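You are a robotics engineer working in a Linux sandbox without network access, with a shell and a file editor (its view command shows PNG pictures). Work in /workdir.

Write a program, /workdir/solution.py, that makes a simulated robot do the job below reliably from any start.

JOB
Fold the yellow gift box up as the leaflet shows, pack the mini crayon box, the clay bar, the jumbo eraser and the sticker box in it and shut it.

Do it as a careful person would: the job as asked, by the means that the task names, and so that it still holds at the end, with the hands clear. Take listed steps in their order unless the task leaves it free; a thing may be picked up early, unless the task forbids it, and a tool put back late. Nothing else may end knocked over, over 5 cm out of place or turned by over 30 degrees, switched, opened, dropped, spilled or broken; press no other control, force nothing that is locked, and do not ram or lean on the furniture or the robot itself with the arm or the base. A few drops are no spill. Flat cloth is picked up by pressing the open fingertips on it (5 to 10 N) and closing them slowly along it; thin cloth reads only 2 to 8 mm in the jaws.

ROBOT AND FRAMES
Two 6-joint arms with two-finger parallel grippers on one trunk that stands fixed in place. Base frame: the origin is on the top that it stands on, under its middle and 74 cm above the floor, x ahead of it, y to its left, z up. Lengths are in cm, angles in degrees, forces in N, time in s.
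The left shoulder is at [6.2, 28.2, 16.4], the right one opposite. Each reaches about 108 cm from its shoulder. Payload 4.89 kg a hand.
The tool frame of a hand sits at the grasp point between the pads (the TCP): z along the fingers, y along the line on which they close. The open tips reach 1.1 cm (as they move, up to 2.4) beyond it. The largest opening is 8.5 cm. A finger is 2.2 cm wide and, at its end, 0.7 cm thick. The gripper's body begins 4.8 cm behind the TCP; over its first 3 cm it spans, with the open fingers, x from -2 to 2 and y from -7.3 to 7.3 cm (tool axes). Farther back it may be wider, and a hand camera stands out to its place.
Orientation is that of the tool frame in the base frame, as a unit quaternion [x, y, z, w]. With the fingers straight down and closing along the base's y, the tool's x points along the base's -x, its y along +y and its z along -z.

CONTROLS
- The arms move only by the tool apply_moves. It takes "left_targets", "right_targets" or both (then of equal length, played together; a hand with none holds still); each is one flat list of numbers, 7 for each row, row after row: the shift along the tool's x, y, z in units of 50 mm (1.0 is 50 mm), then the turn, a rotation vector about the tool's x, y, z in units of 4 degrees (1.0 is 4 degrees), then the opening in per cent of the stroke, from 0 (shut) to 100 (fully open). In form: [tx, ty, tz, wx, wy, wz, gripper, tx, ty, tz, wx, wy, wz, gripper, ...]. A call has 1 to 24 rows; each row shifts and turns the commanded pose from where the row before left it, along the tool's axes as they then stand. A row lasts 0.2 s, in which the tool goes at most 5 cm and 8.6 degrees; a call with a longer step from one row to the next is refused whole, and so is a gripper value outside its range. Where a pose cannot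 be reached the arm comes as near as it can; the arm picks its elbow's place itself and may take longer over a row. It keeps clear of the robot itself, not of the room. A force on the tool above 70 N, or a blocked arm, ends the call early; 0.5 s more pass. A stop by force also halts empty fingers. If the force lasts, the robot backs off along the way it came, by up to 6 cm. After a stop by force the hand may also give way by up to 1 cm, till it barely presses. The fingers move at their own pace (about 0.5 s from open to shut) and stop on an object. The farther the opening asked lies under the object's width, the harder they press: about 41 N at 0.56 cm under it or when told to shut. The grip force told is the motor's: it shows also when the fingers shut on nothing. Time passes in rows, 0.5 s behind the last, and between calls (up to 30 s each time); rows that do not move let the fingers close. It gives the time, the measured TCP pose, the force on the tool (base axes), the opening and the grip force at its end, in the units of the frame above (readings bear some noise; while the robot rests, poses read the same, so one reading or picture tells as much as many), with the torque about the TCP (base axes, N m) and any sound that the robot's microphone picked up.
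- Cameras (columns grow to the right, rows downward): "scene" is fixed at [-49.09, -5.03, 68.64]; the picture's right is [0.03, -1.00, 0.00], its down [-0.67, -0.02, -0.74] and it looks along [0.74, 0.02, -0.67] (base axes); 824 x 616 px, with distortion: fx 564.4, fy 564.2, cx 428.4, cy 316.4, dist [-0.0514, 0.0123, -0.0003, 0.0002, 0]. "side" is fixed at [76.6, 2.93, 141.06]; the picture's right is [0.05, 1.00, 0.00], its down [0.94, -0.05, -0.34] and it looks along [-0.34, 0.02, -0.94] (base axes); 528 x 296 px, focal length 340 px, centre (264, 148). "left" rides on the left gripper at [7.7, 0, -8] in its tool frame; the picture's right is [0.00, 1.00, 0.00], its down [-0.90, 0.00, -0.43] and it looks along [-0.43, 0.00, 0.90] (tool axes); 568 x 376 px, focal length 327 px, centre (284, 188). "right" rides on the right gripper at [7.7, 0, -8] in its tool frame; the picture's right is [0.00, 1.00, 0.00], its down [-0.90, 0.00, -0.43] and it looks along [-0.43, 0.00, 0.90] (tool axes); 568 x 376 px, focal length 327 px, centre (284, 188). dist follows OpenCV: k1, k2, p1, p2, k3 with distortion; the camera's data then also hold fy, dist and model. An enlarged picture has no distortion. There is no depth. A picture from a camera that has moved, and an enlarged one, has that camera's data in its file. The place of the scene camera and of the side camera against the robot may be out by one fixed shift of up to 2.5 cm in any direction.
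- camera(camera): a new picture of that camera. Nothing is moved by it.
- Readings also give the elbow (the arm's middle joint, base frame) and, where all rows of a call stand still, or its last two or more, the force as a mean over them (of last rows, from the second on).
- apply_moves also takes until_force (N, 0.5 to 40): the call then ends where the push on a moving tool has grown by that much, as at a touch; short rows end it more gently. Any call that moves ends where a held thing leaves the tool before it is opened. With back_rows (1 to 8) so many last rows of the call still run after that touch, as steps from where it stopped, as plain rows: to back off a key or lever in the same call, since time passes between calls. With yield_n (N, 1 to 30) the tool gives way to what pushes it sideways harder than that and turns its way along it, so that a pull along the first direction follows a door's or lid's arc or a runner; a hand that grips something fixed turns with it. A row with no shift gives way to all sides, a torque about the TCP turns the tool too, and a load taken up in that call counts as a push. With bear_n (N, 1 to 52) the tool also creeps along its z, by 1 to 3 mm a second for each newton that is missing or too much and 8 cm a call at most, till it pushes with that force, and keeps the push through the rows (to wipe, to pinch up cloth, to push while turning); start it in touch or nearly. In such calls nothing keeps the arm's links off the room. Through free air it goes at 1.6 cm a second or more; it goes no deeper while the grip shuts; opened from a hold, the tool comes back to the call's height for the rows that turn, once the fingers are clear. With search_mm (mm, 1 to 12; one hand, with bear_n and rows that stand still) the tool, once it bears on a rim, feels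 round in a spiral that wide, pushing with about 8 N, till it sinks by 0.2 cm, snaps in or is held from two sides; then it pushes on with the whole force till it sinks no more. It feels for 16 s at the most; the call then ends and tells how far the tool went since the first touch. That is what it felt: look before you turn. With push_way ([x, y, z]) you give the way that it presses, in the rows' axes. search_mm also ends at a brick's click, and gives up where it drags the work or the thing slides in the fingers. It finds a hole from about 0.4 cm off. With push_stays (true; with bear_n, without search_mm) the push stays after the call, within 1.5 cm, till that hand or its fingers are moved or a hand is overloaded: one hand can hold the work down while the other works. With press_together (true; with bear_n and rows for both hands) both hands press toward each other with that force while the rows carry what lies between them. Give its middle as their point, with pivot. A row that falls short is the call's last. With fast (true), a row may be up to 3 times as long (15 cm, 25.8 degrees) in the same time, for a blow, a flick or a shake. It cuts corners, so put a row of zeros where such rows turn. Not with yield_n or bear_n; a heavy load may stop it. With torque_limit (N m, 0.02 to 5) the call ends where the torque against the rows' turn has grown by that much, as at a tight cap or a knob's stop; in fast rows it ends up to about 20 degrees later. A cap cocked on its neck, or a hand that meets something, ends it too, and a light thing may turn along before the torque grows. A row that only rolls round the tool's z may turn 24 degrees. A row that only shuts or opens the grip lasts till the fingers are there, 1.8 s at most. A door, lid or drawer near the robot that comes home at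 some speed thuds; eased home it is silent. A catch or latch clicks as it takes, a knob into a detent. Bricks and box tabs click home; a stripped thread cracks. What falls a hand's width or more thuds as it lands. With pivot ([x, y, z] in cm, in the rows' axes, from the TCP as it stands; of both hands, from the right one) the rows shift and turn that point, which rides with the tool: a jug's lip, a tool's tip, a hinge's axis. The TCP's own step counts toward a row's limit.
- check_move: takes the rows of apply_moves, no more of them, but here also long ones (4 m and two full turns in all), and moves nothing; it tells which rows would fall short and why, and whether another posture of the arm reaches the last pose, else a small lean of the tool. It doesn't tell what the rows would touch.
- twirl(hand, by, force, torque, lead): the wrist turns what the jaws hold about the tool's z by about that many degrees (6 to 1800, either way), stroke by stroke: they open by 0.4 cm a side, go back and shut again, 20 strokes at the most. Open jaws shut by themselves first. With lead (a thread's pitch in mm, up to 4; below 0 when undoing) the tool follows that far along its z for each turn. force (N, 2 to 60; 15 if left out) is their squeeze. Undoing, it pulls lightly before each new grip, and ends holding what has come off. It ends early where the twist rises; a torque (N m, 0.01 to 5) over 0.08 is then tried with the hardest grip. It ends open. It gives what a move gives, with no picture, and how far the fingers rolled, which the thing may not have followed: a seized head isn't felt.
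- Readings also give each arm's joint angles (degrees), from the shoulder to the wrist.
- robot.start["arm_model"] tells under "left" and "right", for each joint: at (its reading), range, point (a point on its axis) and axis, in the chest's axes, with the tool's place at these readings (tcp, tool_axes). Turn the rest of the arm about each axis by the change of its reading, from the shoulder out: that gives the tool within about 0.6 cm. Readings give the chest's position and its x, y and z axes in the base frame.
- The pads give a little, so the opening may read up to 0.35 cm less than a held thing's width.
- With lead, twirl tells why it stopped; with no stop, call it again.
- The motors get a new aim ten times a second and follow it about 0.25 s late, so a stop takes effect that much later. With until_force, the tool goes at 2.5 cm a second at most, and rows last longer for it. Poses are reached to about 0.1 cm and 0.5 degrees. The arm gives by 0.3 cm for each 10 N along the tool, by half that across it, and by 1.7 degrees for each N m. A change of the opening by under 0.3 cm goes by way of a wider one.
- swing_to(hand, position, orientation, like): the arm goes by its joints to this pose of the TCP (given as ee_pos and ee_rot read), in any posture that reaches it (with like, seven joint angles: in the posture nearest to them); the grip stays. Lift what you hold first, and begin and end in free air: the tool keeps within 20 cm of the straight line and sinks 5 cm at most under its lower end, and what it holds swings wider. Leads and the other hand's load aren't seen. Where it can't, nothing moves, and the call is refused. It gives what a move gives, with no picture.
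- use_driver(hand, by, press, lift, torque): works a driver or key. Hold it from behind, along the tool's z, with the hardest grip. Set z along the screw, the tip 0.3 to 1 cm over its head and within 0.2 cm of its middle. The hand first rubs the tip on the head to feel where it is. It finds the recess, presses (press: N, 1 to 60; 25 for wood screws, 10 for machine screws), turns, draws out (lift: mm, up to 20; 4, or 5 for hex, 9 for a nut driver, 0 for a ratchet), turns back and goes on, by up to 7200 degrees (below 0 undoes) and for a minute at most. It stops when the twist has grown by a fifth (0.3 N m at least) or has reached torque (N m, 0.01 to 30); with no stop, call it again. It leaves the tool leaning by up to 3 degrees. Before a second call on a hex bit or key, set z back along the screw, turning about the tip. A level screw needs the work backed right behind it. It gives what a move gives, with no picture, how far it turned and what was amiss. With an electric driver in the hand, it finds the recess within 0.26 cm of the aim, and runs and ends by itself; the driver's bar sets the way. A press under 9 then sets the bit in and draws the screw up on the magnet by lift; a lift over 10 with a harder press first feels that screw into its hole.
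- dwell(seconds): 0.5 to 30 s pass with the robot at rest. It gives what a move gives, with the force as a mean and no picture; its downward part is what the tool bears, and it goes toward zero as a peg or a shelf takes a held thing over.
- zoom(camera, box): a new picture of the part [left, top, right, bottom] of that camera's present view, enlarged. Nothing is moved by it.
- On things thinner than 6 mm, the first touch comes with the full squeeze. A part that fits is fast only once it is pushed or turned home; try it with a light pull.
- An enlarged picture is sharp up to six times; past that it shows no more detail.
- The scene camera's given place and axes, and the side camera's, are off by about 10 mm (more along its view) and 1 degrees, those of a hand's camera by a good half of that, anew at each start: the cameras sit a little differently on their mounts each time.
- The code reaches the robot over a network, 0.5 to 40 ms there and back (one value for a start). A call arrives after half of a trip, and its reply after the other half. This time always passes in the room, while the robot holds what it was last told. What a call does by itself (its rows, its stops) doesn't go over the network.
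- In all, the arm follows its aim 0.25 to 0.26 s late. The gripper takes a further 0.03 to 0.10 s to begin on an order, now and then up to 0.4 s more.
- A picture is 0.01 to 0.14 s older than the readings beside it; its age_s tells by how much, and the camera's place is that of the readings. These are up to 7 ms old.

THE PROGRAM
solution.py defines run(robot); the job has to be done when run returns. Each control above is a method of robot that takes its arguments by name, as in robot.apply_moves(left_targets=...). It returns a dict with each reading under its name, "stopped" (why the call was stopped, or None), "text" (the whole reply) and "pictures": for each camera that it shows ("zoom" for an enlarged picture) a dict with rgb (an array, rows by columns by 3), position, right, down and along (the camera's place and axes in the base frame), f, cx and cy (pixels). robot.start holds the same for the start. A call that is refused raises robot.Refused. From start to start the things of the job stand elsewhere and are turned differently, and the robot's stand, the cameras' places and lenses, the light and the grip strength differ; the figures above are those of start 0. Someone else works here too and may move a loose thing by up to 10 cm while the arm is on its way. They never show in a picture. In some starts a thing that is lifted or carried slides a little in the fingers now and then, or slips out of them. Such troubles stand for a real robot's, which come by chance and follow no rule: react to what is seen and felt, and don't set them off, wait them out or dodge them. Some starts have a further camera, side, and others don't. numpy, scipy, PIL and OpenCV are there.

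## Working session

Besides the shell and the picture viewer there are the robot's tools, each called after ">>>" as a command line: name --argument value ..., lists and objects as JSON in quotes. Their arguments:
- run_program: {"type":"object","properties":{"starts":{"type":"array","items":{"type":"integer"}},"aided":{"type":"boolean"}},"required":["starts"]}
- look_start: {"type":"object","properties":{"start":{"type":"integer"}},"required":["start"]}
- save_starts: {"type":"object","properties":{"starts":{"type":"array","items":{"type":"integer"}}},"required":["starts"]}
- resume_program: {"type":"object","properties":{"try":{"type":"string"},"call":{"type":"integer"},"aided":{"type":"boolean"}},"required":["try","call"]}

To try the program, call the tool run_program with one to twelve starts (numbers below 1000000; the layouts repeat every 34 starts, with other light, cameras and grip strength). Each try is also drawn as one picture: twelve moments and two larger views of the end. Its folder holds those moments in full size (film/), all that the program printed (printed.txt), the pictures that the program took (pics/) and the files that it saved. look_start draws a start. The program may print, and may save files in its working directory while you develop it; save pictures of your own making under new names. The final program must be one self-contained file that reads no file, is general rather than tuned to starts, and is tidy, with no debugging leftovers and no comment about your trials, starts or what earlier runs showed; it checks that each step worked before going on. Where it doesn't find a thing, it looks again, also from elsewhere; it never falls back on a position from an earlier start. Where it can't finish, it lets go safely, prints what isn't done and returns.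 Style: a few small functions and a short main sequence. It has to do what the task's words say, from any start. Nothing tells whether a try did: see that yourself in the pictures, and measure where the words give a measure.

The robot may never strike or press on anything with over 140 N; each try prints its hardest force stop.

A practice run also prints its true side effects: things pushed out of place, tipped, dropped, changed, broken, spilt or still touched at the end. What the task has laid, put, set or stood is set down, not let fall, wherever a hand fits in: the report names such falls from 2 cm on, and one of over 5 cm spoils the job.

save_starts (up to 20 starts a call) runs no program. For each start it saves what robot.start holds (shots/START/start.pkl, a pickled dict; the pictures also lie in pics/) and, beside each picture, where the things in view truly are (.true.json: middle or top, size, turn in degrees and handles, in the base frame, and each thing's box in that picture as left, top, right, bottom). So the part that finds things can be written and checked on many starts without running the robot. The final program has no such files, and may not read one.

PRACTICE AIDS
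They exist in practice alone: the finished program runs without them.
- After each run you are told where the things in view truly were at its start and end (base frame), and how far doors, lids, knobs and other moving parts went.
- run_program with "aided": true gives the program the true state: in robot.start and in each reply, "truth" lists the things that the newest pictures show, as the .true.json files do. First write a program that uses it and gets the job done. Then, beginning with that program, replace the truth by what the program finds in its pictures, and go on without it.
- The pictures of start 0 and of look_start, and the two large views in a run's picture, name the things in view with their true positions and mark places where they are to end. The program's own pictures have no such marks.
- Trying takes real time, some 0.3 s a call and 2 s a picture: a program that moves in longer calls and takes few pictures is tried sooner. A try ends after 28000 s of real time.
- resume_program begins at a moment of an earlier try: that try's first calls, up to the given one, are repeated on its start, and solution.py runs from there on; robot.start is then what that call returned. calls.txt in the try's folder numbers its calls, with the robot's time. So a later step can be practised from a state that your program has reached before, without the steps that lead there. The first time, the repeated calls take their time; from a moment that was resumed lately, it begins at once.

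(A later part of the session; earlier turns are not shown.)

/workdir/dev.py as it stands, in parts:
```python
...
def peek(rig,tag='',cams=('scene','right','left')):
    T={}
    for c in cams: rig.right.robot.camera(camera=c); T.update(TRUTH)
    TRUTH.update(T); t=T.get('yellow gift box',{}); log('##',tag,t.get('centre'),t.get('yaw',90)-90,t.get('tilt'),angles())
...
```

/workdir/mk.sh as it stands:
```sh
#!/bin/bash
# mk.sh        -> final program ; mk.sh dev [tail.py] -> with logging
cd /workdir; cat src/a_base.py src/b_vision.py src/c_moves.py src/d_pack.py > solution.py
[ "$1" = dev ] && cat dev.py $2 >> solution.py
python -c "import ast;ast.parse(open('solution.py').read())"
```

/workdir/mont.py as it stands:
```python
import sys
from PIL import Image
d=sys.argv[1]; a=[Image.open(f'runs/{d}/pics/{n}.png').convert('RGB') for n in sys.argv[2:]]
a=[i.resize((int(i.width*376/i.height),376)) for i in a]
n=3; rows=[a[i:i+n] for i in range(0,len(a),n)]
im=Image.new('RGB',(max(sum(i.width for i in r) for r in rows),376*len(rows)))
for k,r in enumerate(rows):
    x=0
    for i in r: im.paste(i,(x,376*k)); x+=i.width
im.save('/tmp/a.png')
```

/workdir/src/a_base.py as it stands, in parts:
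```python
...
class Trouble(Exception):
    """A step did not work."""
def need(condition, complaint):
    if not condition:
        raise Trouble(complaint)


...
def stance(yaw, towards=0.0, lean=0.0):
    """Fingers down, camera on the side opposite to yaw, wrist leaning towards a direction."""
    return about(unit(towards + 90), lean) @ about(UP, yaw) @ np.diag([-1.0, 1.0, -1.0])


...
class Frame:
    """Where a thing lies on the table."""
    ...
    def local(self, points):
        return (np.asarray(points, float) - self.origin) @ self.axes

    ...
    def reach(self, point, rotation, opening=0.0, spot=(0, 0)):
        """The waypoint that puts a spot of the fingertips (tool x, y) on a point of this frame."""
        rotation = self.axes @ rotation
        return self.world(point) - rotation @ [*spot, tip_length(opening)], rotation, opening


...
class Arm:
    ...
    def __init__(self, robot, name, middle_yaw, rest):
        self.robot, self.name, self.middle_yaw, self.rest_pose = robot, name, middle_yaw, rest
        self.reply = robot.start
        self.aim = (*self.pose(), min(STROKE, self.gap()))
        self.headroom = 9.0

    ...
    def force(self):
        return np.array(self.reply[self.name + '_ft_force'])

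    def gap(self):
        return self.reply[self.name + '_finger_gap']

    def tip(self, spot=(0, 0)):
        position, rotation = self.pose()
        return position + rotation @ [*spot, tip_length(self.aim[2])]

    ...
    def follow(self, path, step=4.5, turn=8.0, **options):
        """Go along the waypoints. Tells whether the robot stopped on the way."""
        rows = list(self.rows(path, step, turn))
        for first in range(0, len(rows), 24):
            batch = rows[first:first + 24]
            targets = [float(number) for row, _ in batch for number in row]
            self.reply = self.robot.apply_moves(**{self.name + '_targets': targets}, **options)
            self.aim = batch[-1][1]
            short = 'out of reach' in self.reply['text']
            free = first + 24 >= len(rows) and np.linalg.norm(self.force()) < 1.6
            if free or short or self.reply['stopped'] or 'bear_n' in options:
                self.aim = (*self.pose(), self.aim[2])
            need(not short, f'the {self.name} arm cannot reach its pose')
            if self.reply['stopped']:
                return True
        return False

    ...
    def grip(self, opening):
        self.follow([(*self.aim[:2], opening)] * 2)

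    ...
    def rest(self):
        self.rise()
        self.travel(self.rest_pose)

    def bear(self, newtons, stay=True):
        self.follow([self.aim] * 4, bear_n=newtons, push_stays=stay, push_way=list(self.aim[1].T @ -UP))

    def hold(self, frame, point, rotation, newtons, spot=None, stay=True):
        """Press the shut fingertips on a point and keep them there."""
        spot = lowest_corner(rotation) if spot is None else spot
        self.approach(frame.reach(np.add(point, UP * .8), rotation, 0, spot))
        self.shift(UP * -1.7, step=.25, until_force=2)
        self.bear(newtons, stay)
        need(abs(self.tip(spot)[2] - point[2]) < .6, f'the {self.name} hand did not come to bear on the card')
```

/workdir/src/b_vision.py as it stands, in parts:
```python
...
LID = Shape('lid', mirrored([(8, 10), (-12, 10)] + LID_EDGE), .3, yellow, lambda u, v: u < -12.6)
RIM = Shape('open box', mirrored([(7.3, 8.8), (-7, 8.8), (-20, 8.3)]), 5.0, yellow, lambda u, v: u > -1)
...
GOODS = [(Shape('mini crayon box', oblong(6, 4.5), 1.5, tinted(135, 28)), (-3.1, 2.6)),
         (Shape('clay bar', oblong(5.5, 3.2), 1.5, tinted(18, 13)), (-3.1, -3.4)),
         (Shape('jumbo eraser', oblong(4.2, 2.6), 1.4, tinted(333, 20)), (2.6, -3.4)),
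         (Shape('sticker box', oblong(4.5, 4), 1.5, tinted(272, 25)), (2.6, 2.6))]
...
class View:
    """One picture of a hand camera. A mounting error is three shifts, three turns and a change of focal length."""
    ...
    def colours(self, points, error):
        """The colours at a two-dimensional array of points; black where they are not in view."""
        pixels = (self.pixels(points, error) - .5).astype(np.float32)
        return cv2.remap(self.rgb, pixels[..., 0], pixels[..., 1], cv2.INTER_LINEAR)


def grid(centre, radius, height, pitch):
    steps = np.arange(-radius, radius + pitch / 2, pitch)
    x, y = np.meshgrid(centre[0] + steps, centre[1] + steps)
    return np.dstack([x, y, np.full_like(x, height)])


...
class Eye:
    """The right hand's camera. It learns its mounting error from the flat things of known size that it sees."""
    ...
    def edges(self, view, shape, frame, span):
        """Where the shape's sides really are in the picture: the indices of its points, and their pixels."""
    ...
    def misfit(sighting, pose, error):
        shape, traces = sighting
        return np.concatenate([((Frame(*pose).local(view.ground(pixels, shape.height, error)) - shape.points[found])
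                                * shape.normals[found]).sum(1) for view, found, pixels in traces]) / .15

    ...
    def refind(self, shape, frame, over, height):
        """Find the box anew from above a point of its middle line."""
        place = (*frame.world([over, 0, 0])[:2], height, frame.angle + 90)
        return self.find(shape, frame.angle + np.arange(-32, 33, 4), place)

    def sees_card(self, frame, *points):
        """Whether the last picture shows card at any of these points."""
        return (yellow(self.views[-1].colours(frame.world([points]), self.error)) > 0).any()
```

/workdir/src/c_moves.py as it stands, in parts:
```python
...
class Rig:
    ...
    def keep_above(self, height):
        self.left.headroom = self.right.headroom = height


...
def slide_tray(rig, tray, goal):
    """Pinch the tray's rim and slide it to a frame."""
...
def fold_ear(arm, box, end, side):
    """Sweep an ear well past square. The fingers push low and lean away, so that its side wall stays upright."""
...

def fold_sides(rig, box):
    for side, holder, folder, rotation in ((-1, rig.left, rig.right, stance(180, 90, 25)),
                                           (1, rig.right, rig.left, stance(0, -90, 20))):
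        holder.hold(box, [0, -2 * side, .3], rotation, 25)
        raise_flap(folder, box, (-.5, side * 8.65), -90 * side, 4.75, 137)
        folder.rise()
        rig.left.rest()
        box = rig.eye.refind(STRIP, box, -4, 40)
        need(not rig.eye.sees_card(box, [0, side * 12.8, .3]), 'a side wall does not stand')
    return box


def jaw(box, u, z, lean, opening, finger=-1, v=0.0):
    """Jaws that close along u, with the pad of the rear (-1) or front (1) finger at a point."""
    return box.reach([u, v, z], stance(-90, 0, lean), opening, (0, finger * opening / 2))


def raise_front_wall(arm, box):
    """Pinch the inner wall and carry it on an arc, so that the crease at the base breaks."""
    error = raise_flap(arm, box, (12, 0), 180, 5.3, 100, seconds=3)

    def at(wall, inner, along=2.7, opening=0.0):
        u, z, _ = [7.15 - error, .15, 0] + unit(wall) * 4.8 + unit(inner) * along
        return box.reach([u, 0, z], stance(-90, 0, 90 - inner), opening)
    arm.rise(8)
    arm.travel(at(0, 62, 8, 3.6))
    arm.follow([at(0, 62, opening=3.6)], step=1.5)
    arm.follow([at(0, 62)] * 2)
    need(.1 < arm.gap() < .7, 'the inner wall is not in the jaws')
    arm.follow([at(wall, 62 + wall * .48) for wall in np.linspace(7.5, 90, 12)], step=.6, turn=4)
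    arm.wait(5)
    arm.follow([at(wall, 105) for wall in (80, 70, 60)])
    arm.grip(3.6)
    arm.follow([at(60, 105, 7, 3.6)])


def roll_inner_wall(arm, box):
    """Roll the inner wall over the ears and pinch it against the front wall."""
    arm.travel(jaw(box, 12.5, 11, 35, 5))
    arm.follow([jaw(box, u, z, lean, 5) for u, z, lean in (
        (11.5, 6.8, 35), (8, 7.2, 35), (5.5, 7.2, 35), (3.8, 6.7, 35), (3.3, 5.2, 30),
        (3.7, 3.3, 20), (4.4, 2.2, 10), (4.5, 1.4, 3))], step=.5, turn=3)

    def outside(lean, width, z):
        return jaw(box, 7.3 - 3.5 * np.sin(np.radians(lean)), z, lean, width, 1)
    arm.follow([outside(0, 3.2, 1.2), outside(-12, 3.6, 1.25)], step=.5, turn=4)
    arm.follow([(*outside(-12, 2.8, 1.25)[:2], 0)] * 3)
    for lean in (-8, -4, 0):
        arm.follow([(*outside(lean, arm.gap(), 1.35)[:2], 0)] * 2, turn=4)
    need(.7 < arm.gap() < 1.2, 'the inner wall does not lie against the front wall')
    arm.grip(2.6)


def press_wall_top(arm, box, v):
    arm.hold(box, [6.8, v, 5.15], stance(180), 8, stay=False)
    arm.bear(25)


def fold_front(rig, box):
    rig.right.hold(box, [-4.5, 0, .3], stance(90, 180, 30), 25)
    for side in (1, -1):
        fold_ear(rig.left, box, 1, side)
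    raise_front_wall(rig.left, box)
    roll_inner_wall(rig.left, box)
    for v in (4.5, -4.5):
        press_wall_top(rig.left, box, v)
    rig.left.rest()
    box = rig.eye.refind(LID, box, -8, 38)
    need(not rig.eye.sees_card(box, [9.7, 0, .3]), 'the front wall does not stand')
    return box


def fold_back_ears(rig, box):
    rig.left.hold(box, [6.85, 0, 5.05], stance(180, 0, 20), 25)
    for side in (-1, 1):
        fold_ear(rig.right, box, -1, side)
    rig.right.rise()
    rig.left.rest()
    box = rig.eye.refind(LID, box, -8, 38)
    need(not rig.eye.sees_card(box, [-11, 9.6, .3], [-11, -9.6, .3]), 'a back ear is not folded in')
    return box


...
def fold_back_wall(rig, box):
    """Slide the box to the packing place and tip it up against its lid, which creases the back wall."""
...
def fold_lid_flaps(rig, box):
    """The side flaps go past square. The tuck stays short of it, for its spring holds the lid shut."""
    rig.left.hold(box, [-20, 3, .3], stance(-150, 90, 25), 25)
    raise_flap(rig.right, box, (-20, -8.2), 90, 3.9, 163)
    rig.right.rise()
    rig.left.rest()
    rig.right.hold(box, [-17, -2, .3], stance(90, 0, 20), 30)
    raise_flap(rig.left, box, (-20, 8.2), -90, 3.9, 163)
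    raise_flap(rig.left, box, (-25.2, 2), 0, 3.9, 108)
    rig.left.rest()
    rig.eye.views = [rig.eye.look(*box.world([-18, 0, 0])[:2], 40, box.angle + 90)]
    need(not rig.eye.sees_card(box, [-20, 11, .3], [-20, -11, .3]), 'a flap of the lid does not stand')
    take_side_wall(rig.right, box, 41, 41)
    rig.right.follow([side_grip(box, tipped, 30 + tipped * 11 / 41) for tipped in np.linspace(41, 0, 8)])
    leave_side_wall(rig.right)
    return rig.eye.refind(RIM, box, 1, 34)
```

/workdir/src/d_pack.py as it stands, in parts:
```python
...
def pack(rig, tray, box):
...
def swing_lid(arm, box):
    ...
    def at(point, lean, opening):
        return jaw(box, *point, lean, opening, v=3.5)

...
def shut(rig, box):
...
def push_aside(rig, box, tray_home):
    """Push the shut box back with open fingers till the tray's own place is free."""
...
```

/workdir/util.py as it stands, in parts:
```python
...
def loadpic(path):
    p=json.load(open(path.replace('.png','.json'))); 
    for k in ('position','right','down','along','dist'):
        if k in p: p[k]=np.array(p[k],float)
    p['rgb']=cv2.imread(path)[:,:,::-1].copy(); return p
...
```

>>> resume_program --try "040_start0" --call 133 --aided true

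```text
start 0: the program ran to its end; ended at 265 s after 32 calls; force stops 0; side effects: kit tray was pushed out of place; picture: runs/041_start0/film.png
truly, at the start (base frame, cm): yellow gift box middle [23.7, 21.0, 0.2], turned 111.0 degrees; mini crayon box middle [53.6, -15.7, 1.3], turned -178.0 degrees; yellow gift box inside top [23.5, 21.0, 0.3], turned 111.0 degrees; clay bar middle [44.6, -16.0, 1.3], turned -178.0 degrees; jumbo eraser middle [53.3, -8.0, 1.2], turned -178.0 degrees; sticker box middle [44.3, -8.3, 1.3], turned -178.0 degrees; yellow gift box inner wall middle [37.7, 26.3, 0.2], turned to -0.0 degrees (shut 90.0, open 0.0); yellow gift box wall top middle [35.2, 25.4, 0.2], turned to -0.0 degrees (shut 90.0, open 0.0); yellow gift box front wall middle [32.6, 24.4, 0.2], turned to -0.0 degrees (shut 90.0, open 0.0); yellow gift box left front ear middle [36.7, 14.1, 0.2], turned to -0.0 degrees (shut 90.0, open 0.0); blue goods tray middle [48.9, -12.2, 0.6], turned -178.0 degrees; yellow gift box right front ear middle [28.9, 34.8, 0.2], turned to -0.0 degrees (shut 90.0, open 0.0)
truly, at the end (base frame, cm): yellow gift box middle [30.1, 6.3, 0.2], turned 112.0 degrees; mini crayon box middle [38.6, -29.0, 1.3], turned -178.0 degrees; yellow gift box inside top [30.0, 6.2, 0.3], turned 112.0 degrees; clay bar middle [29.6, -29.3, 1.3], turned -178.0 degrees; jumbo eraser middle [38.2, -21.3, 1.2], turned -178.0 degrees; sticker box middle [29.3, -21.6, 1.3], turned -178.0 degrees; blue goods tray middle [33.9, -25.4, 0.6], turned -178.0 degrees; yellow gift box right front ear middle [34.3, 14.6, 3.0], turned to 86.2 degrees (shut 90.0, open 0.0); yellow gift box left side middle [33.6, -2.1, 2.5], turned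 to 81.0 degrees (shut 90.0, open 0.0); yellow gift box wall top middle [39.5, 10.1, 4.2], turned to 48.3 degrees (shut 90.0, open 0.0); yellow gift box inner wall middle [37.3, 9.2, 5.3], turned to 62.9 degrees (shut 90.0, open 0.0); yellow gift box left back ear middle [24.8, -5.8, 2.5], turned to -1.0 degrees (shut 90.0, open 0.0); yellow gift box left front ear middle [38.9, 3.2, 3.0], turned to 87.2 degrees (shut 90.0, open 0.0); yellow gift box front wall middle [38.2, 9.6, 2.0], turned to 51.3 degrees (shut 90.0, open 0.0); yellow gift box right side middle [26.7, 14.6, 2.5], turned to 81.4 degrees (shut 90.0, open 0.0); yellow gift box left lid wing middle [16.5, -10.2, 0.2], turned to 0.1 degrees (shut 90.0, open 0.0)
truly, parts that move: yellow gift box inner wall turns from 90 (shut) to 0 (open) degrees: -0 at the start, -3 to 116.5 on the way, 62.9 at the end; yellow gift box wall top turns from 90 (shut) to 0 (open) degrees: -0 at the start, -0.1 to 93.6 on the way, 48.3 at the end; yellow gift box front wall turns from 90 (shut) to 0 (open) degrees: -0 at the start, -0.1 to 90.6 on the way, 51.3 at the end; yellow gift box left front ear turns from 90 (shut) to 0 (open) degrees: -0 at the start, -2.8 to 152 on the way, 87.2 at the end; yellow gift box right front ear turns from 90 (shut) to 0 (open) degrees: -0 at the start, -0 to 151.4 on the way, 86.2 at the end; yellow gift box right side turns from 90 (shut) to 0 (open) degrees: 0 at the start, 0 to 133.8 on the way, 81.4 at the end; yellow gift box left side turns from 90 (shut) to 0 (open) degrees: 0 at the start, 0 to 135.8 on the way, 81 at the end; yellow gift box back wall turns from 90 (shut) to 0 (open) degrees: -0 at the start, -0 to 0.8 on the way, 0.2 at the end
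The box is folded, packed and shut.
```

```bash
cd /workdir; cat runs/041_start0/log.txt
```

```text
## start F[ 0.09 -0.58 -0.5 ] gap 4.97 2s [30.3, 6.4, 0.1] 22.0 0 F=49 I=4 Ls=76 Rfe=89 Rs=76 T=40
## rolled F[-1.93  0.57  2.8 ] gap 5.01 16s [30.3, 6.4, 0.1] 22.0 0 F=88 I=55 Lfe=90 Ls=90 Rfe=90 Rs=90 T=94
## b F[-0.19 -0.46  1.7 ] gap 3.69 19s [30.3, 6.4, 0.1] 22.0 0 F=91 I=60 Lfe=92 Ls=90 Rfe=92 Rs=90 T=94
## shut F[14.73  0.88  5.3 ] gap 1.65 22s [30.2, 6.3, 0.2] 22.0 0 F=90 I=111 Lfe=90 Ls=90 Rfe=90 Rs=90 T=69
## -8 F[ 3.23 -0.03  2.  ] gap 1.25 25s [30.2, 6.3, 0.2] 22.0 0 F=90 I=113 Lfe=90 Ls=90 Rfe=90 Rs=90 T=67
## -4 F[ 2.3  -0.72 -0.1 ] gap 0.98 27s [30.2, 6.3, 0.1] 22.0 0 F=90 I=115 Lfe=90 Ls=90 Rfe=90 Rs=90 T=64
## 0 F[ 2.17 -0.78 -4.9 ] gap 0.92 30s [30.2, 6.3, 0.1] 22.0 0 F=90 I=116 Lfe=90 Ls=90 Rfe=90 Rs=90 T=63
## 1.3 F[-1.95 -0.28 -1.  ] gap 1.34 34s [30.2, 6.3, 0.1] 22.0 0 F=90 I=106 Lfe=90 Ls=89 Rfe=90 Rs=89 T=70
## 2.6 F[-1.51 -0.79  1.2 ] gap 2.64 37s [30.2, 6.3, 0.1] 22.0 0 F=89 I=96 Lfe=90 Ls=89 Rfe=90 Rs=89 T=69
```

```bash
cd /workdir; python - <<'E'
s=open('src/c_moves.py').read()
a=s.index('def jaw('); b=s.index('def raise_front_wall')
s=s[:a]+'''def jaw(box, u, z, lean, opening, finger=-1):
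    """Jaws that close along u, left of the middle, with the pad of the rear (-1) or front (1) finger at a point."""
    return box.reach([u, 3.5, z], stance(-90, 0, lean), opening, (0, finger * opening / 2))


'''+s[b:]
a=s.index("    need(.7 < arm.gap() < 1.2"); b=s.index('def fold_back_ears')
s=s[:a]+'''    need(.7 < arm.gap() < 1.2, 'the inner wall does not lie against the front wall')


def lock_inner_wall(rig, box):
    """Press the wall top down, with the jaws only guiding the inner wall, till its tabs click into the base."""
    rig.right.hold(box, [6.7, -6, 5.3], stance(90, -90, 30), 6)
    for opening in (1.0, .8, 1.15):
        rig.left.grip(opening)
        rig.right.bear(28)
        if 'click' in rig.left.heard + rig.right.heard:
            return rig.left.grip(2.6)
    raise Trouble('the tabs of the inner wall do not click in')


def fold_front(rig, box):
    rig.right.hold(box, [-4.5, 0, .3], stance(90, 180, 30), 25)
    for side in (1, -1):
        fold_ear(rig.left, box, 1, side)
    raise_front_wall(rig.left, box)
    roll_inner_wall(rig.left, box)
    lock_inner_wall(rig, box)
    rig.left.rest()
    box = rig.eye.refind(LID, box, -8, 38)
    need(not rig.eye.sees_card(box, [9.7, 0, .3]), 'the front wall does not stand')
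    return box


'''+s[b:]
open('src/c_moves.py','w').write(s)
s=open('src/d_pack.py').read()
s=s.replace("return jaw(box, *point, lean, opening, v=3.5)","return jaw(box, *point, lean, opening)")
open('src/d_pack.py','w').write(s)
s=open('src/a_base.py').read()
s=s.replace("self.headroom = 9.0","self.headroom, self.heard = 9.0, ''")
s=s.replace("            self.aim = batch[-1][1]\n","            self.aim = batch[-1][1]\n            self.heard += str(self.reply.get('heard', ''))\n")
open('src/a_base.py','w').write(s)
s=open('dev.py').read().replace('press_wall_top','lock_inner_wall'); open('dev.py','w').write(s)
E
cat > tr.py <<'E'
def trial(rig):
    box=Frame(30.2,6.28,22.28); arm=rig.left; rig.eye.error=np.array([-.2,-.02,-.93,.29,-.42,-.04,-.0035])
    def S(t): peek(rig,f'{t} F{arm.force()@box.axes} gap {arm.gap()} R {box.local(rig.right.tip())}',('left',))
    roll_inner_wall(rig.left, box); S('pinched'); VERB[0]=True
    lock_inner_wall(rig, box); S('locked'); VERB[0]=False
    rig.left.rest()
    box = rig.eye.refind(LID, box, -8, 38)
    need(not rig.eye.sees_card(box, [9.7, 0, .3]), 'the front wall does not stand')
    box = fold_back_ears(rig, box)
    box = fold_back_wall(rig, box)
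    box = fold_lid_flaps(rig, box)
    tray=Frame(33.8,-25.2,1.8); home=Frame(48.8,-11.9,1.9)
    box = pack(rig, tray, box)
    box = shut(rig, box)
    push_aside(rig, box, home)
    slide_tray(rig, tray, home)
E
./mk.sh dev tr.py
```

```text
(no output)
```

>>> resume_program --try "040_start0" --call 133 --aided true

```text
start 0: the program ran to its end; ended at 376 s after 76 calls; force stops 0; side effects: kit tray was pushed out of place; picture: runs/042_start0/film.png
truly, at the start (base frame, cm): yellow gift box middle [23.7, 21.0, 0.2], turned 111.0 degrees; mini crayon box middle [53.6, -15.7, 1.3], turned -178.0 degrees; yellow gift box inside top [23.5, 21.0, 0.3], turned 111.0 degrees; clay bar middle [44.6, -16.0, 1.3], turned -178.0 degrees; jumbo eraser middle [53.3, -8.0, 1.2], turned -178.0 degrees; sticker box middle [44.3, -8.3, 1.3], turned -178.0 degrees; yellow gift box inner wall middle [37.7, 26.3, 0.2], turned to -0.0 degrees (shut 90.0, open 0.0); yellow gift box wall top middle [35.2, 25.4, 0.2], turned to -0.0 degrees (shut 90.0, open 0.0); yellow gift box front wall middle [32.6, 24.4, 0.2], turned to -0.0 degrees (shut 90.0, open 0.0); yellow gift box left front ear middle [36.7, 14.1, 0.2], turned to -0.0 degrees (shut 90.0, open 0.0); blue goods tray middle [48.9, -12.2, 0.6], turned -178.0 degrees; yellow gift box right front ear middle [28.9, 34.8, 0.2], turned to -0.0 degrees (shut 90.0, open 0.0)
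truly, at the end (base frame, cm): yellow gift box middle [40.6, -0.8, 4.8], turned 65.0 degrees; mini crayon box middle [38.6, -29.0, 1.3], turned -178.0 degrees; yellow gift box inside top [40.4, -0.7, 4.8], turned 65.0 degrees; clay bar middle [29.6, -29.3, 1.3], turned -178.0 degrees; jumbo eraser middle [38.2, -21.3, 1.2], turned -178.0 degrees; sticker box middle [29.3, -21.6, 1.3], turned -178.0 degrees; yellow gift box left front ear middle [41.5, -7.5, 11.1], turned to 89.6 degrees (shut 90.0, open 0.0); yellow gift box left side middle [35.5, -8.0, 6.6], turned to 89.9 degrees (shut 90.0, open 0.0); yellow gift box wall top middle [42.5, -1.7, 12.9], turned to 85.1 degrees (shut 90.0, open 0.0); yellow gift box front wall middle [44.1, -2.4, 11.3], turned to 89.4 degrees (shut 90.0, open 0.0); yellow gift box inner wall middle [43.6, -2.2, 10.9], turned to 94.0 degrees (shut 90.0, open 0.0); blue goods tray middle [33.9, -25.4, 0.6], turned -178.0 degrees; yellow gift box right front ear middle [46.3, 2.9, 11.1], turned to 89.6 degrees (shut 90.0, open 0.0); yellow gift box left back ear middle [31.9, -3.4, 2.2], turned to 89.0 degrees (shut 90.0, open 0.0); yellow gift box right side middle [42.8, 7.8, 6.6], turned to 88.9 degrees (shut 90.0, open 0.0); yellow gift box right lid wing middle [29.1, 15.5, 0.2], turned to 0.3 degrees (shut 90.0, open 0.0)
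truly, parts that move: yellow gift box inner wall turns from 90 (shut) to 0 (open) degrees: -0 at the start, -0 to 115.9 on the way, 94 at the end; yellow gift box wall top turns from 90 (shut) to 0 (open) degrees: -0 at the start, -0 to 91.9 on the way, 85.1 at the end; yellow gift box front wall turns from 90 (shut) to 0 (open) degrees: -0 at the start, -0 to 90.6 on the way, 89.4 at the end; yellow gift box left front ear turns from 90 (shut) to 0 (open) degrees: -0 at the start, -0 to 101.5 on the way, 89.6 at the end; yellow gift box right front ear turns from 90 (shut) to 0 (open) degrees: -0 at the start, -0 to 102 on the way, 89.6 at the end; yellow gift box back wall turns from 90 (shut) to 0 (open) degrees: 0.5 at the start, -1.8 to 49.6 on the way, 40.4 at the end; yellow gift box left back ear turns from 90 (shut) to 0 (open) degrees: -1 at the start, -1 to 154.3 on the way, 89 at the end; yellow gift box right back ear turns from 90 (shut) to 0 (open) degrees: -0.2 at the start, -0.2 to 154.5 on the way, 89.7 at the end
Not finished: the left arm cannot reach its pose.
```

```bash
cd /workdir; cat runs/042_start0/log.txt
```

```text
roll_inner_wall @ 0
## pinched F[ 1.35 -0.12 -4.4 ] gap 0.89 R [-4.02 -0.03  0.33] [30.2, 6.3, 0.1] 23.0 0 F=90 I=116 Lfe=90 Ls=89 Rfe=90 Rs=89 T=64
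lock_inner_wall @ 9
    mv 10 right 2 [25.55, 4.16, 10.13] [0.3, 0.0, -0.2] 0.0
    mv 11 right 6 [38.59, 3.11, 11.52] [0.6, -0.1, 0.2] 0.0
    mv 12 right 1 [38.83, 3.06, 8.71] [0.7, 0.6, 0.1] 0.0
    mv 13 right 7 [38.95, 3.05, 7.97] [-0.4, 0.2, 0.0] 0.0
    mv 14 right 4 [38.91, 3.0, 7.93] [-1.3, 0.7, 5.5] 0.0
    mv 15 left 2 [35.19, 12.1, 3.69] [0.6, 0.5, 0.8] 1.05
    mv 16 right 4 [38.93, 3.03, 7.8] [-2.7, -1.3, 27.9] 0.0
    mv 17 left 2 [35.19, 12.11, 3.64] [0.4, 0.1, -0.8] 1.05
    mv 18 right 4 [38.94, 3.03, 7.79] [-2.8, -1.6, 28.6] 0.0
  !! 19 t269 ['heard: click, click']
    mv 19 left 2 [35.22, 12.09, 3.72] [1.6, 0.1, 0.9] 1.14
    mv 20 right 4 [39.0, 3.05, 7.67] [-3.2, -1.1, 27.0] 0.0
    mv 21 left 2 [35.21, 12.1, 3.72] [0.1, 0.0, -1.2] 2.55
## locked F[ 0.09 -0.04 -1.2 ] gap 2.55 R [ 6.94 -5.11  5.61] [30.2, 6.4, 0.3] 22.0 1 F=89 I=94 Lfe=90 Ls=89 Rfe=90 Rs=89 T=85
 find 28 lid [30.12  6.28 22.31] err [-0.08  0.01] 0.3 F=89 I=94 Ls=89 Rfe=90 Rs=89 T=85 
fold_back_ears @ 28
fold_ear @ 32
  dwell 37 [-1.6, 1.7, 25.2] [-0.8, 1.2, -1.4]
fold_ear @ 38
  dwell 44 [-1.0, 0.2, 24.9] [-0.1, 0.0, -0.3]
 find 51 lid [30.31  6.32 22.15] err [-0.12 -0.04] 0.2 F=89 I=94 Lbe=90 Ls=89 Rbe=91 Rfe=90 Rs=89 T=85 
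fold_back_wall @ 51
take_side_wall @ 51
  dwell 61 [-5.2, 1.1, 24.0] [2.6, -4.8, 1.8]
 find 70 lid [ 41.99  -1.55 -24.77] err [-0.09 -0.09] 0.2 F=89 I=94 Lfe=90 Ls=90 Rbe=90 Rfe=90 Rs=89 T=85 
fold_lid_flaps @ 70
  !! 71 t371 ['left hand out of reach, approached as far as the arm can: row 11 (row 11: the arm would meet the other arm; short by 1.3 cm and 5.0 degrees)']
 + UP * max(0, self.headroom + 2.4 - position[2]), rotation, opening))
    ~~~~~~~~~~~^^^^^^^^^^^^^^^^^^^^^^^^^^^^^^^^^^^^^^^^^^^^^^^^^^^^^^^^^^^^^^^^^^^^^^^^^^^^^^^^
  File "solution.py", line 159, in travel
    return self.follow([(start + way * t, about(lean0 + (lean1 - lean0) * t, 1) @ stance(yaw0 + (yaw1 - yaw0) * t),
           ~~~~~~~~~~~^^^^^^^^^^^^^^^^^^^^^^^^^^^^^^^^^^^^^^^^^^^^^^^^^^^^^^^^^^^^^^^^^^^^^^^^^^^^^^^^^^^^^^^^^^^^^
                         waypoint[2]) for t in np.arange(1, count + 1) / count])
                         ^^^^^^^^^^^^^^^^^^^^^^^^^^^^^^^^^^^^^^^^^^^^^^^^^^^^^^^
  File "solution.py", line 134, in follow
    need(not short, f'the {self.name} arm cannot reach its pose')
    ~~~~^^^^^^^^^^^^^^^^^^^^^^^^^^^^^^^^^^^^^^^^^^^^^^^^^^^^^^^^^
  File "solution.py", line 21, in need
    raise Trouble(complaint)
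<run_path>.Trouble: the left arm cannot reach its pose

## fail [40.6, -0.8, 4.8] -25.0 40 B=40 F=89 I=94 Rbe=90 Rfe=90 Rs=89 T=85
```

```bash
cd /workdir; python - <<'E'
s=open('src/c_moves.py').read()
s=s.replace("for opening in (1.0, .8, 1.15):","for opening in (1.15, 1.3, 1.0, 1.5):")
s=s.replace("def fold_sides(rig, box):\n","def fold_sides(rig, box):\n    rig.right.rest()\n")
s=s.replace("def fold_back_ears(rig, box):\n","def fold_back_ears(rig, box):\n    rig.right.rest()\n")
s=s.replace('''holds the lid shut."""\n''','''holds the lid shut."""\n    rig.right.rest()\n''')
open('src/c_moves.py','w').write(s)
E
cat > tr.py <<'E'
def trial(rig):
    box=Frame(41.99,-1.55,-24.77); rig.eye.error=np.array([-.2,-.02,-.93,.29,-.42,-.04,-.0035]); rig.keep_above(17)
    box = fold_lid_flaps(rig, box)
    tray=Frame(33.8,-25.2,1.8); home=Frame(48.8,-11.9,1.9)
    box = pack(rig, tray, box)
    box = shut(rig, box)
    push_aside(rig, box, home)
    slide_tray(rig, tray, home)
E
./mk.sh dev tr.py; tail -12 runs/042_start0/calls.txt
```

```text
198 359.9 s apply_moves
199 363.6 s apply_moves
200 364.3 s apply_moves
201 367.5 s apply_moves
202 368.5 s dwell
203 368.5 s camera
204 371.3 s apply_moves
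205 371.3 s camera
206 371.3 s camera
207 371.3 s camera
208 374.0 s apply_moves
209 376.1 s apply_moves
```

>>> resume_program --try "042_start0" --call 203 --aided true

```text
start 0: the program ran to its end; ended at 615 s after 172 calls; force stops 0; side effects: kit tray was pushed out of place; picture: runs/043_start0/film.png
truly, at the start (base frame, cm): yellow gift box middle [23.7, 21.0, 0.2], turned 111.0 degrees; mini crayon box middle [53.6, -15.7, 1.3], turned -178.0 degrees; yellow gift box inside top [23.5, 21.0, 0.3], turned 111.0 degrees; clay bar middle [44.6, -16.0, 1.3], turned -178.0 degrees; jumbo eraser middle [53.3, -8.0, 1.2], turned -178.0 degrees; sticker box middle [44.3, -8.3, 1.3], turned -178.0 degrees; yellow gift box inner wall middle [37.7, 26.3, 0.2], turned to -0.0 degrees (shut 90.0, open 0.0); yellow gift box wall top middle [35.2, 25.4, 0.2], turned to -0.0 degrees (shut 90.0, open 0.0); yellow gift box front wall middle [32.6, 24.4, 0.2], turned to -0.0 degrees (shut 90.0, open 0.0); yellow gift box left front ear middle [36.7, 14.1, 0.2], turned to -0.0 degrees (shut 90.0, open 0.0); blue goods tray middle [48.9, -12.2, 0.6], turned -178.0 degrees; yellow gift box right front ear middle [28.9, 34.8, 0.2], turned to -0.0 degrees (shut 90.0, open 0.0)
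truly, at the end (base frame, cm): yellow gift box middle [42.5, -1.7, 0.2], turned 65.0 degrees; mini crayon box middle [41.8, 1.8, 1.2], turned -114.0 degrees; yellow gift box inside top [42.3, -1.7, 0.3], turned 65.0 degrees; clay bar middle [38.4, -3.1, 1.2], turned -115.0 degrees; jumbo eraser middle [43.3, -5.7, 1.1], turned -115.0 degrees; sticker box middle [46.2, -0.2, 2.1], turned -116.0 degrees; yellow gift box left side middle [38.8, -9.6, 2.6], turned to 89.8 degrees (shut 90.0, open 0.0); yellow gift box left front ear middle [46.2, -9.8, 2.6], turned to 89.6 degrees (shut 90.0, open 0.0); yellow gift box wall top middle [48.7, -4.6, 5.0], turned to 85.0 degrees (shut 90.0, open 0.0); blue goods tray middle [33.9, -25.4, 0.6], turned -178.0 degrees; yellow gift box left back ear middle [33.7, -4.2, 2.6], turned to 88.9 degrees (shut 90.0, open 0.0); yellow gift box right lid wing middle [32.0, 11.9, 8.9], turned to 97.5 degrees (shut 90.0, open 0.0); yellow gift box inner wall middle [48.3, -4.5, 2.6], turned to 94.1 degrees (shut 90.0, open 0.0); yellow gift box front wall middle [49.0, -4.8, 2.6], turned to 89.4 degrees (shut 90.0, open 0.0); yellow gift box left lid wing middle [25.3, -2.6, 8.9], turned to 94.8 degrees (shut 90.0, open 0.0); yellow gift box back wall middle [34.3, 2.1, 1.7], turned to 39.1 degrees (shut 90.0, open 0.0)
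truly, parts that move: yellow gift box inner wall turns from 90 (shut) to 0 (open) degrees: -0 at the start, -0 to 115.9 on the way, 94.1 at the end; yellow gift box wall top turns from 90 (shut) to 0 (open) degrees: -0 at the start, -0 to 91.9 on the way, 85 at the end; yellow gift box front wall turns from 90 (shut) to 0 (open) degrees: -0 at the start, -0 to 90.6 on the way, 89.4 at the end; yellow gift box left front ear turns from 90 (shut) to 0 (open) degrees: -0 at the start, -0 to 101.5 on the way, 89.6 at the end; yellow gift box right front ear turns from 90 (shut) to 0 (open) degrees: -0 at the start, -0 to 102 on the way, 89.6 at the end; yellow gift box back wall turns from 90 (shut) to 0 (open) degrees: 0.5 at the start, -1.8 to 49.6 on the way, 39.1 at the end; yellow gift box left back ear turns from 90 (shut) to 0 (open) degrees: -1 at the start, -1 to 154.3 on the way, 88.9 at the end; yellow gift box right back ear turns from 90 (shut) to 0 (open) degrees: -0.2 at the start, -0.2 to 154.5 on the way, 89.5 at the end
Not finished: the right hand did not come to bear on the card.
```

```bash
cd /workdir; cat runs/043_start0/log.txt
```

```text
fold_lid_flaps @ 0
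raise_flap @ 5
  dwell 14 [-4.5, 6.0, 26.5] [0.4, -1.1, 3.5]
  -> -0.01
raise_flap @ 22
  dwell 31 [1.5, 0.7, 2.0] [-5.6, -4.5, 29.4]
  -> -0.2
raise_flap @ 32
  dwell 42 [-3.1, 1.3, 1.7] [-2.0, -4.4, 27.8]
  -> 0.05
take_side_wall @ 49
 find 59 open box [ 42.5   -1.47 -24.76] err [-0.04  0.34] 0.2 F=89 I=94 Lfe=90 Tk=60 Rbe=90 Rfe=90 Rw=98 Rs=89 T=85 
pack @ 59
 spot 62 mini crayon box [ 38.65 -28.25  92.  ] err [ 0.75 -0.08] 0.0
 spot 65 mini crayon box [ 38.5 -28.1  92. ] err [0.9  0.07] 0.0
carry @ 65
  -> 1.0
 spot 78 mini crayon box [ 41.75   1.53 156.  ] err [-0.03  0.18] 0.0
 spot 81 mini crayon box [ 41.85   1.83 156.  ] err [ 0.   -0.14] 0.0
 find 84 open box [ 42.52  -1.49 -24.88] err [-0.02  0.33] 0.1 F=89 I=94 Lfe=90 Tk=60 Rbe=90 Rfe=90 Rw=98 Rs=89 T=85 
 spot 87 clay bar [ 29.6 -29.3  94. ] err [-0.  0.] 2.0
 spot 90 clay bar [ 29.55 -29.25  92.  ] err [0.05 0.05] 0.0
carry @ 90
  -> 1.0
 spot 103 clay bar [ 38.37  -3.24 156.  ] err [-0.03  0.14] 1.0
 spot 106 clay bar [ 38.32  -3.14 156.  ] err [0.06 0.07] 1.0
 find 109 open box [ 42.53  -1.47 -24.88] err [-0.02  0.35] 0.1 F=89 I=94 Lfe=90 Tk=60 Rbe=90 Rfe=90 Rw=98 Rs=89 T=85 
 spot 112 jumbo eraser [ 38.2 -21.2  90. ] err [0.1 0. ] -2.0
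 spot 115 jumbo eraser [ 38.2 -21.3  92. ] err [ 0. -0.] 0.0
carry @ 115
  -> 1.0
 spot 128 jumbo eraser [ 43.13  -5.67 156.  ] err [0.17 0.05] 1.0
 spot 131 jumbo eraser [ 43.13  -5.62 156.  ] err [0.19 0.  ] 1.0
 find 134 open box [ 42.52  -1.51 -24.81] err [-0.02  0.32] 0.2 F=89 I=94 Lfe=90 Tk=60 Rbe=90 Rfe=90 Rw=98 Rs=89 T=85 
 spot 137 sticker box [ 29.25 -21.5   92.  ] err [0.1  0.05] 0.0
 spot 140 sticker box [ 29.3  -21.55  92.  ] err [ 0.05 -0.  ] 0.0
carry @ 140
  -> 1.0
 spot 153 sticker box [45.87 -0.06 66.  ] err [-0.    0.36] -88.0
 spot 156 sticker box [45.37  0.74 70.  ] err [0.6  1.11] -84.0
 find 162 open box [ 33.69   2.77 -24.83] err [-9.82  0.49] 0.2 F=89 I=94 Lfe=90 Ls=90 Tk=60 Rbe=90 Rfe=90 Rw=98 Rs=89 T=85 
shut @ 162
lobals().get('trial') or _job)(rig)
         ~~~~~~~~~~~~~~~~~~~~~~~~~~~~~~~~^^^^^
  File "solution.py", line 883, in trial
    box = shut(rig, box)
  File "solution.py", line 862, in f
    log(n,'@',CALL[0]); r=g(*a,**k)
                          ~^^^^^^^^
  File "solution.py", line 768, in shut
    rig.right.hold(box, [6.4, -5.5, 5.05], about([1, 0, 0], 15) @ stance(180, 0, 22), 18, spot=(-1.1, 0))
    ~~~~~~~~~~~~~~^^^^^^^^^^^^^^^^^^^^^^^^^^^^^^^^^^^^^^^^^^^^^^^^^^^^^^^^^^^^^^^^^^^^^^^^^^^^^^^^^^^^^^^
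  File "solution.py", line 182, in hold
    need(abs(self.tip(spot)[2] - point[2]) < .6, f'the {self.name} hand did not come to bear on the card')
    ~~~~^^^^^^^^^^^^^^^^^^^^^^^^^^^^^^^^^^^^^^^^^^^^^^^^^^^^^^^^^^^^^^^^^^^^^^^^^^^^^^^^^^^^^^^^^^^^^^^^^^
  File "solution.py", line 21, in need
    raise Trouble(complaint)
<run_path>.Trouble: the right hand did not come to bear on the card

## fail [42.4, -1.8, 0.1] -25.0 0 B=39 F=89 I=94 Lbe=89 Lfe=90 Ls=90 Rbe=90 Rfe=90 Rs=89 T=85
```

```bash
cd /workdir; ls runs/043_start0/pics | tr '\n' ' '; python mont.py 043_start0 $(ls runs/043_start0/pics | grep 'right.png' | sed 's/.png//' | sed -n '1,4p;18,22p')
```

```text
242_right.json 242_right.png 296_right.json 296_right.png 306_right.json 306_right.png 310_right.json 310_right.png 313_right.json 313_right.png 326_right.json 326_right.png 329_right.json 329_right.png 332_right.json 332_right.png 336_right.json 336_right.png 339_right.json 339_right.png 352_right.json 352_right.png 355_right.json 355_right.png 358_right.json 358_right.png 362_right.json 362_right.png 365_right.json 365_right.png 378_right.json 378_right.png 381_right.json 381_right.png 384_right.json 384_right.png 387_right.json 387_right.png 391_right.json 391_right.png 404_right.json 404_right.png 407_right.json 407_right.png 410_right.json 410_right.png 413_right.json 413_right.png 419_scene.json 419_scene.png 420_right.json 420_right.png 421_left.json 421_left.png 
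```

View /tmp/a.png

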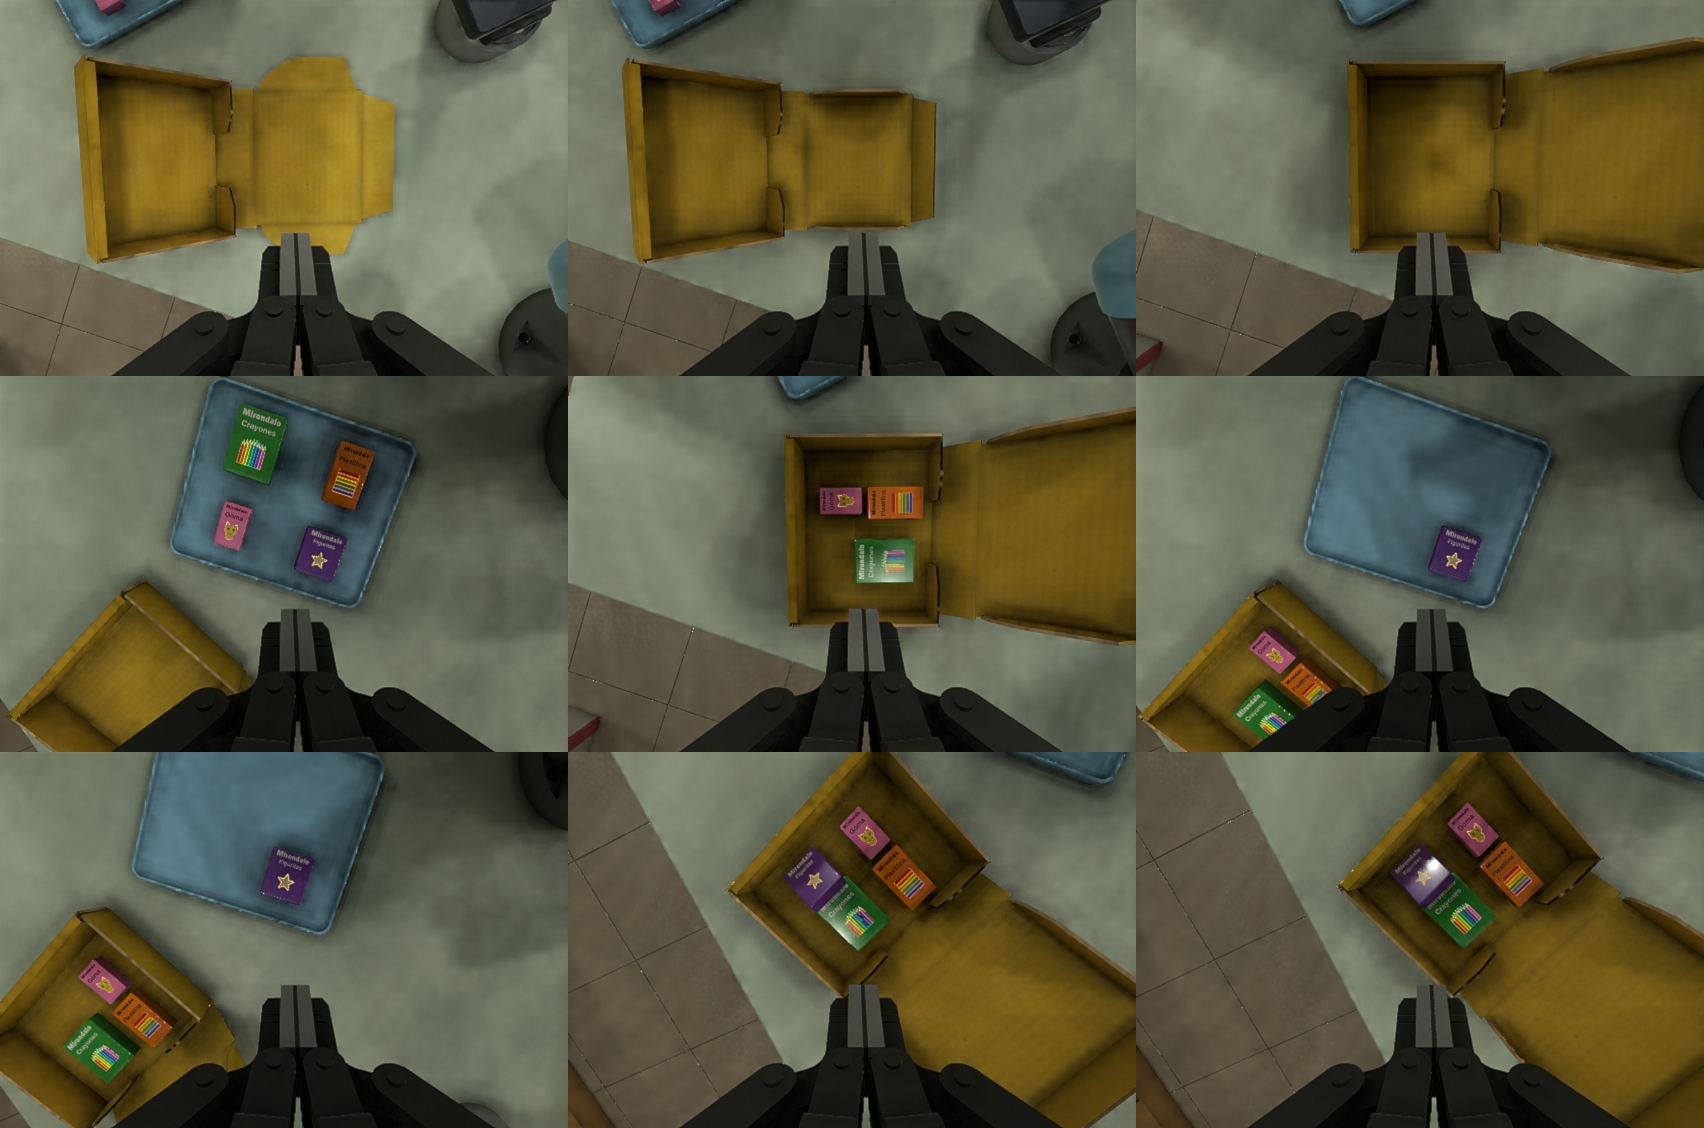

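```bash
cd /workdir; cat > t4.py <<'E'
from util import *
exec(open('src/a_base.py').read()+open('src/b_vision.py').read())
np.set_printoptions(precision=2,suppress=True,linewidth=200)
e=Eye(None); e.error=np.array([-.2,-.02,-.93,.29,-.42,-.04,-.0035])
L=lambda n:View(loadpic(f'runs/043_start0/pics/{n}_right.png'))
ims=[]
def show(v,c,r,h,col):
    rgb=v.colours(grid(c,r,h,r/200),e.error); m=col(rgb)>0
    ims.append(np.vstack([rgb[...,::-1],np.dstack([m*255]*3)]).astype(np.uint8))
show(L(313),(38.6,-29),6,1.5,GOODS[0][0].colour); show(L(306),(42.4,-1.8),14,5,yellow); show(L(410),(42.4,-1.8),14,5,yellow); show(L(407),(46,0),6,1.5,GOODS[3][0].colour)
cv2.imwrite('/tmp/a.png',np.hstack(ims))
f=Frame(42.4,-1.8,-25)
for n in (306,384,410):
    v=L(n); found,px=e.edges(v,RIM,f,1.0); m=e.misfit((RIM,[(v,found,px)]),f.pose,e.error)*.15; N=RIM.normals[found]
    for k in ([1,0,0],[0,1,0],[0,-1,0]): x=m[N@k>.9]; print(n,k,len(x),(RIM.normals@k>.9).sum(),np.median(x).round(2) if len(x) else '',end=' | ')
    print()
E
python t4.py
```

```text
306 [1, 0, 0] 28 28 -0.04 | 306 [0, 1, 0] 1 22 -0.16 | 306 [0, -1, 0] 22 22 -0.33 | 
384 [1, 0, 0] 25 28 -0.01 | 384 [0, 1, 0] 2 22 -0.2 | 384 [0, -1, 0] 22 22 -0.32 | 
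410 [1, 0, 0] 24 28 -0.02 | 410 [0, 1, 0] 3 22 -0.15 | 410 [0, -1, 0] 22 22 -0.35 | 
```

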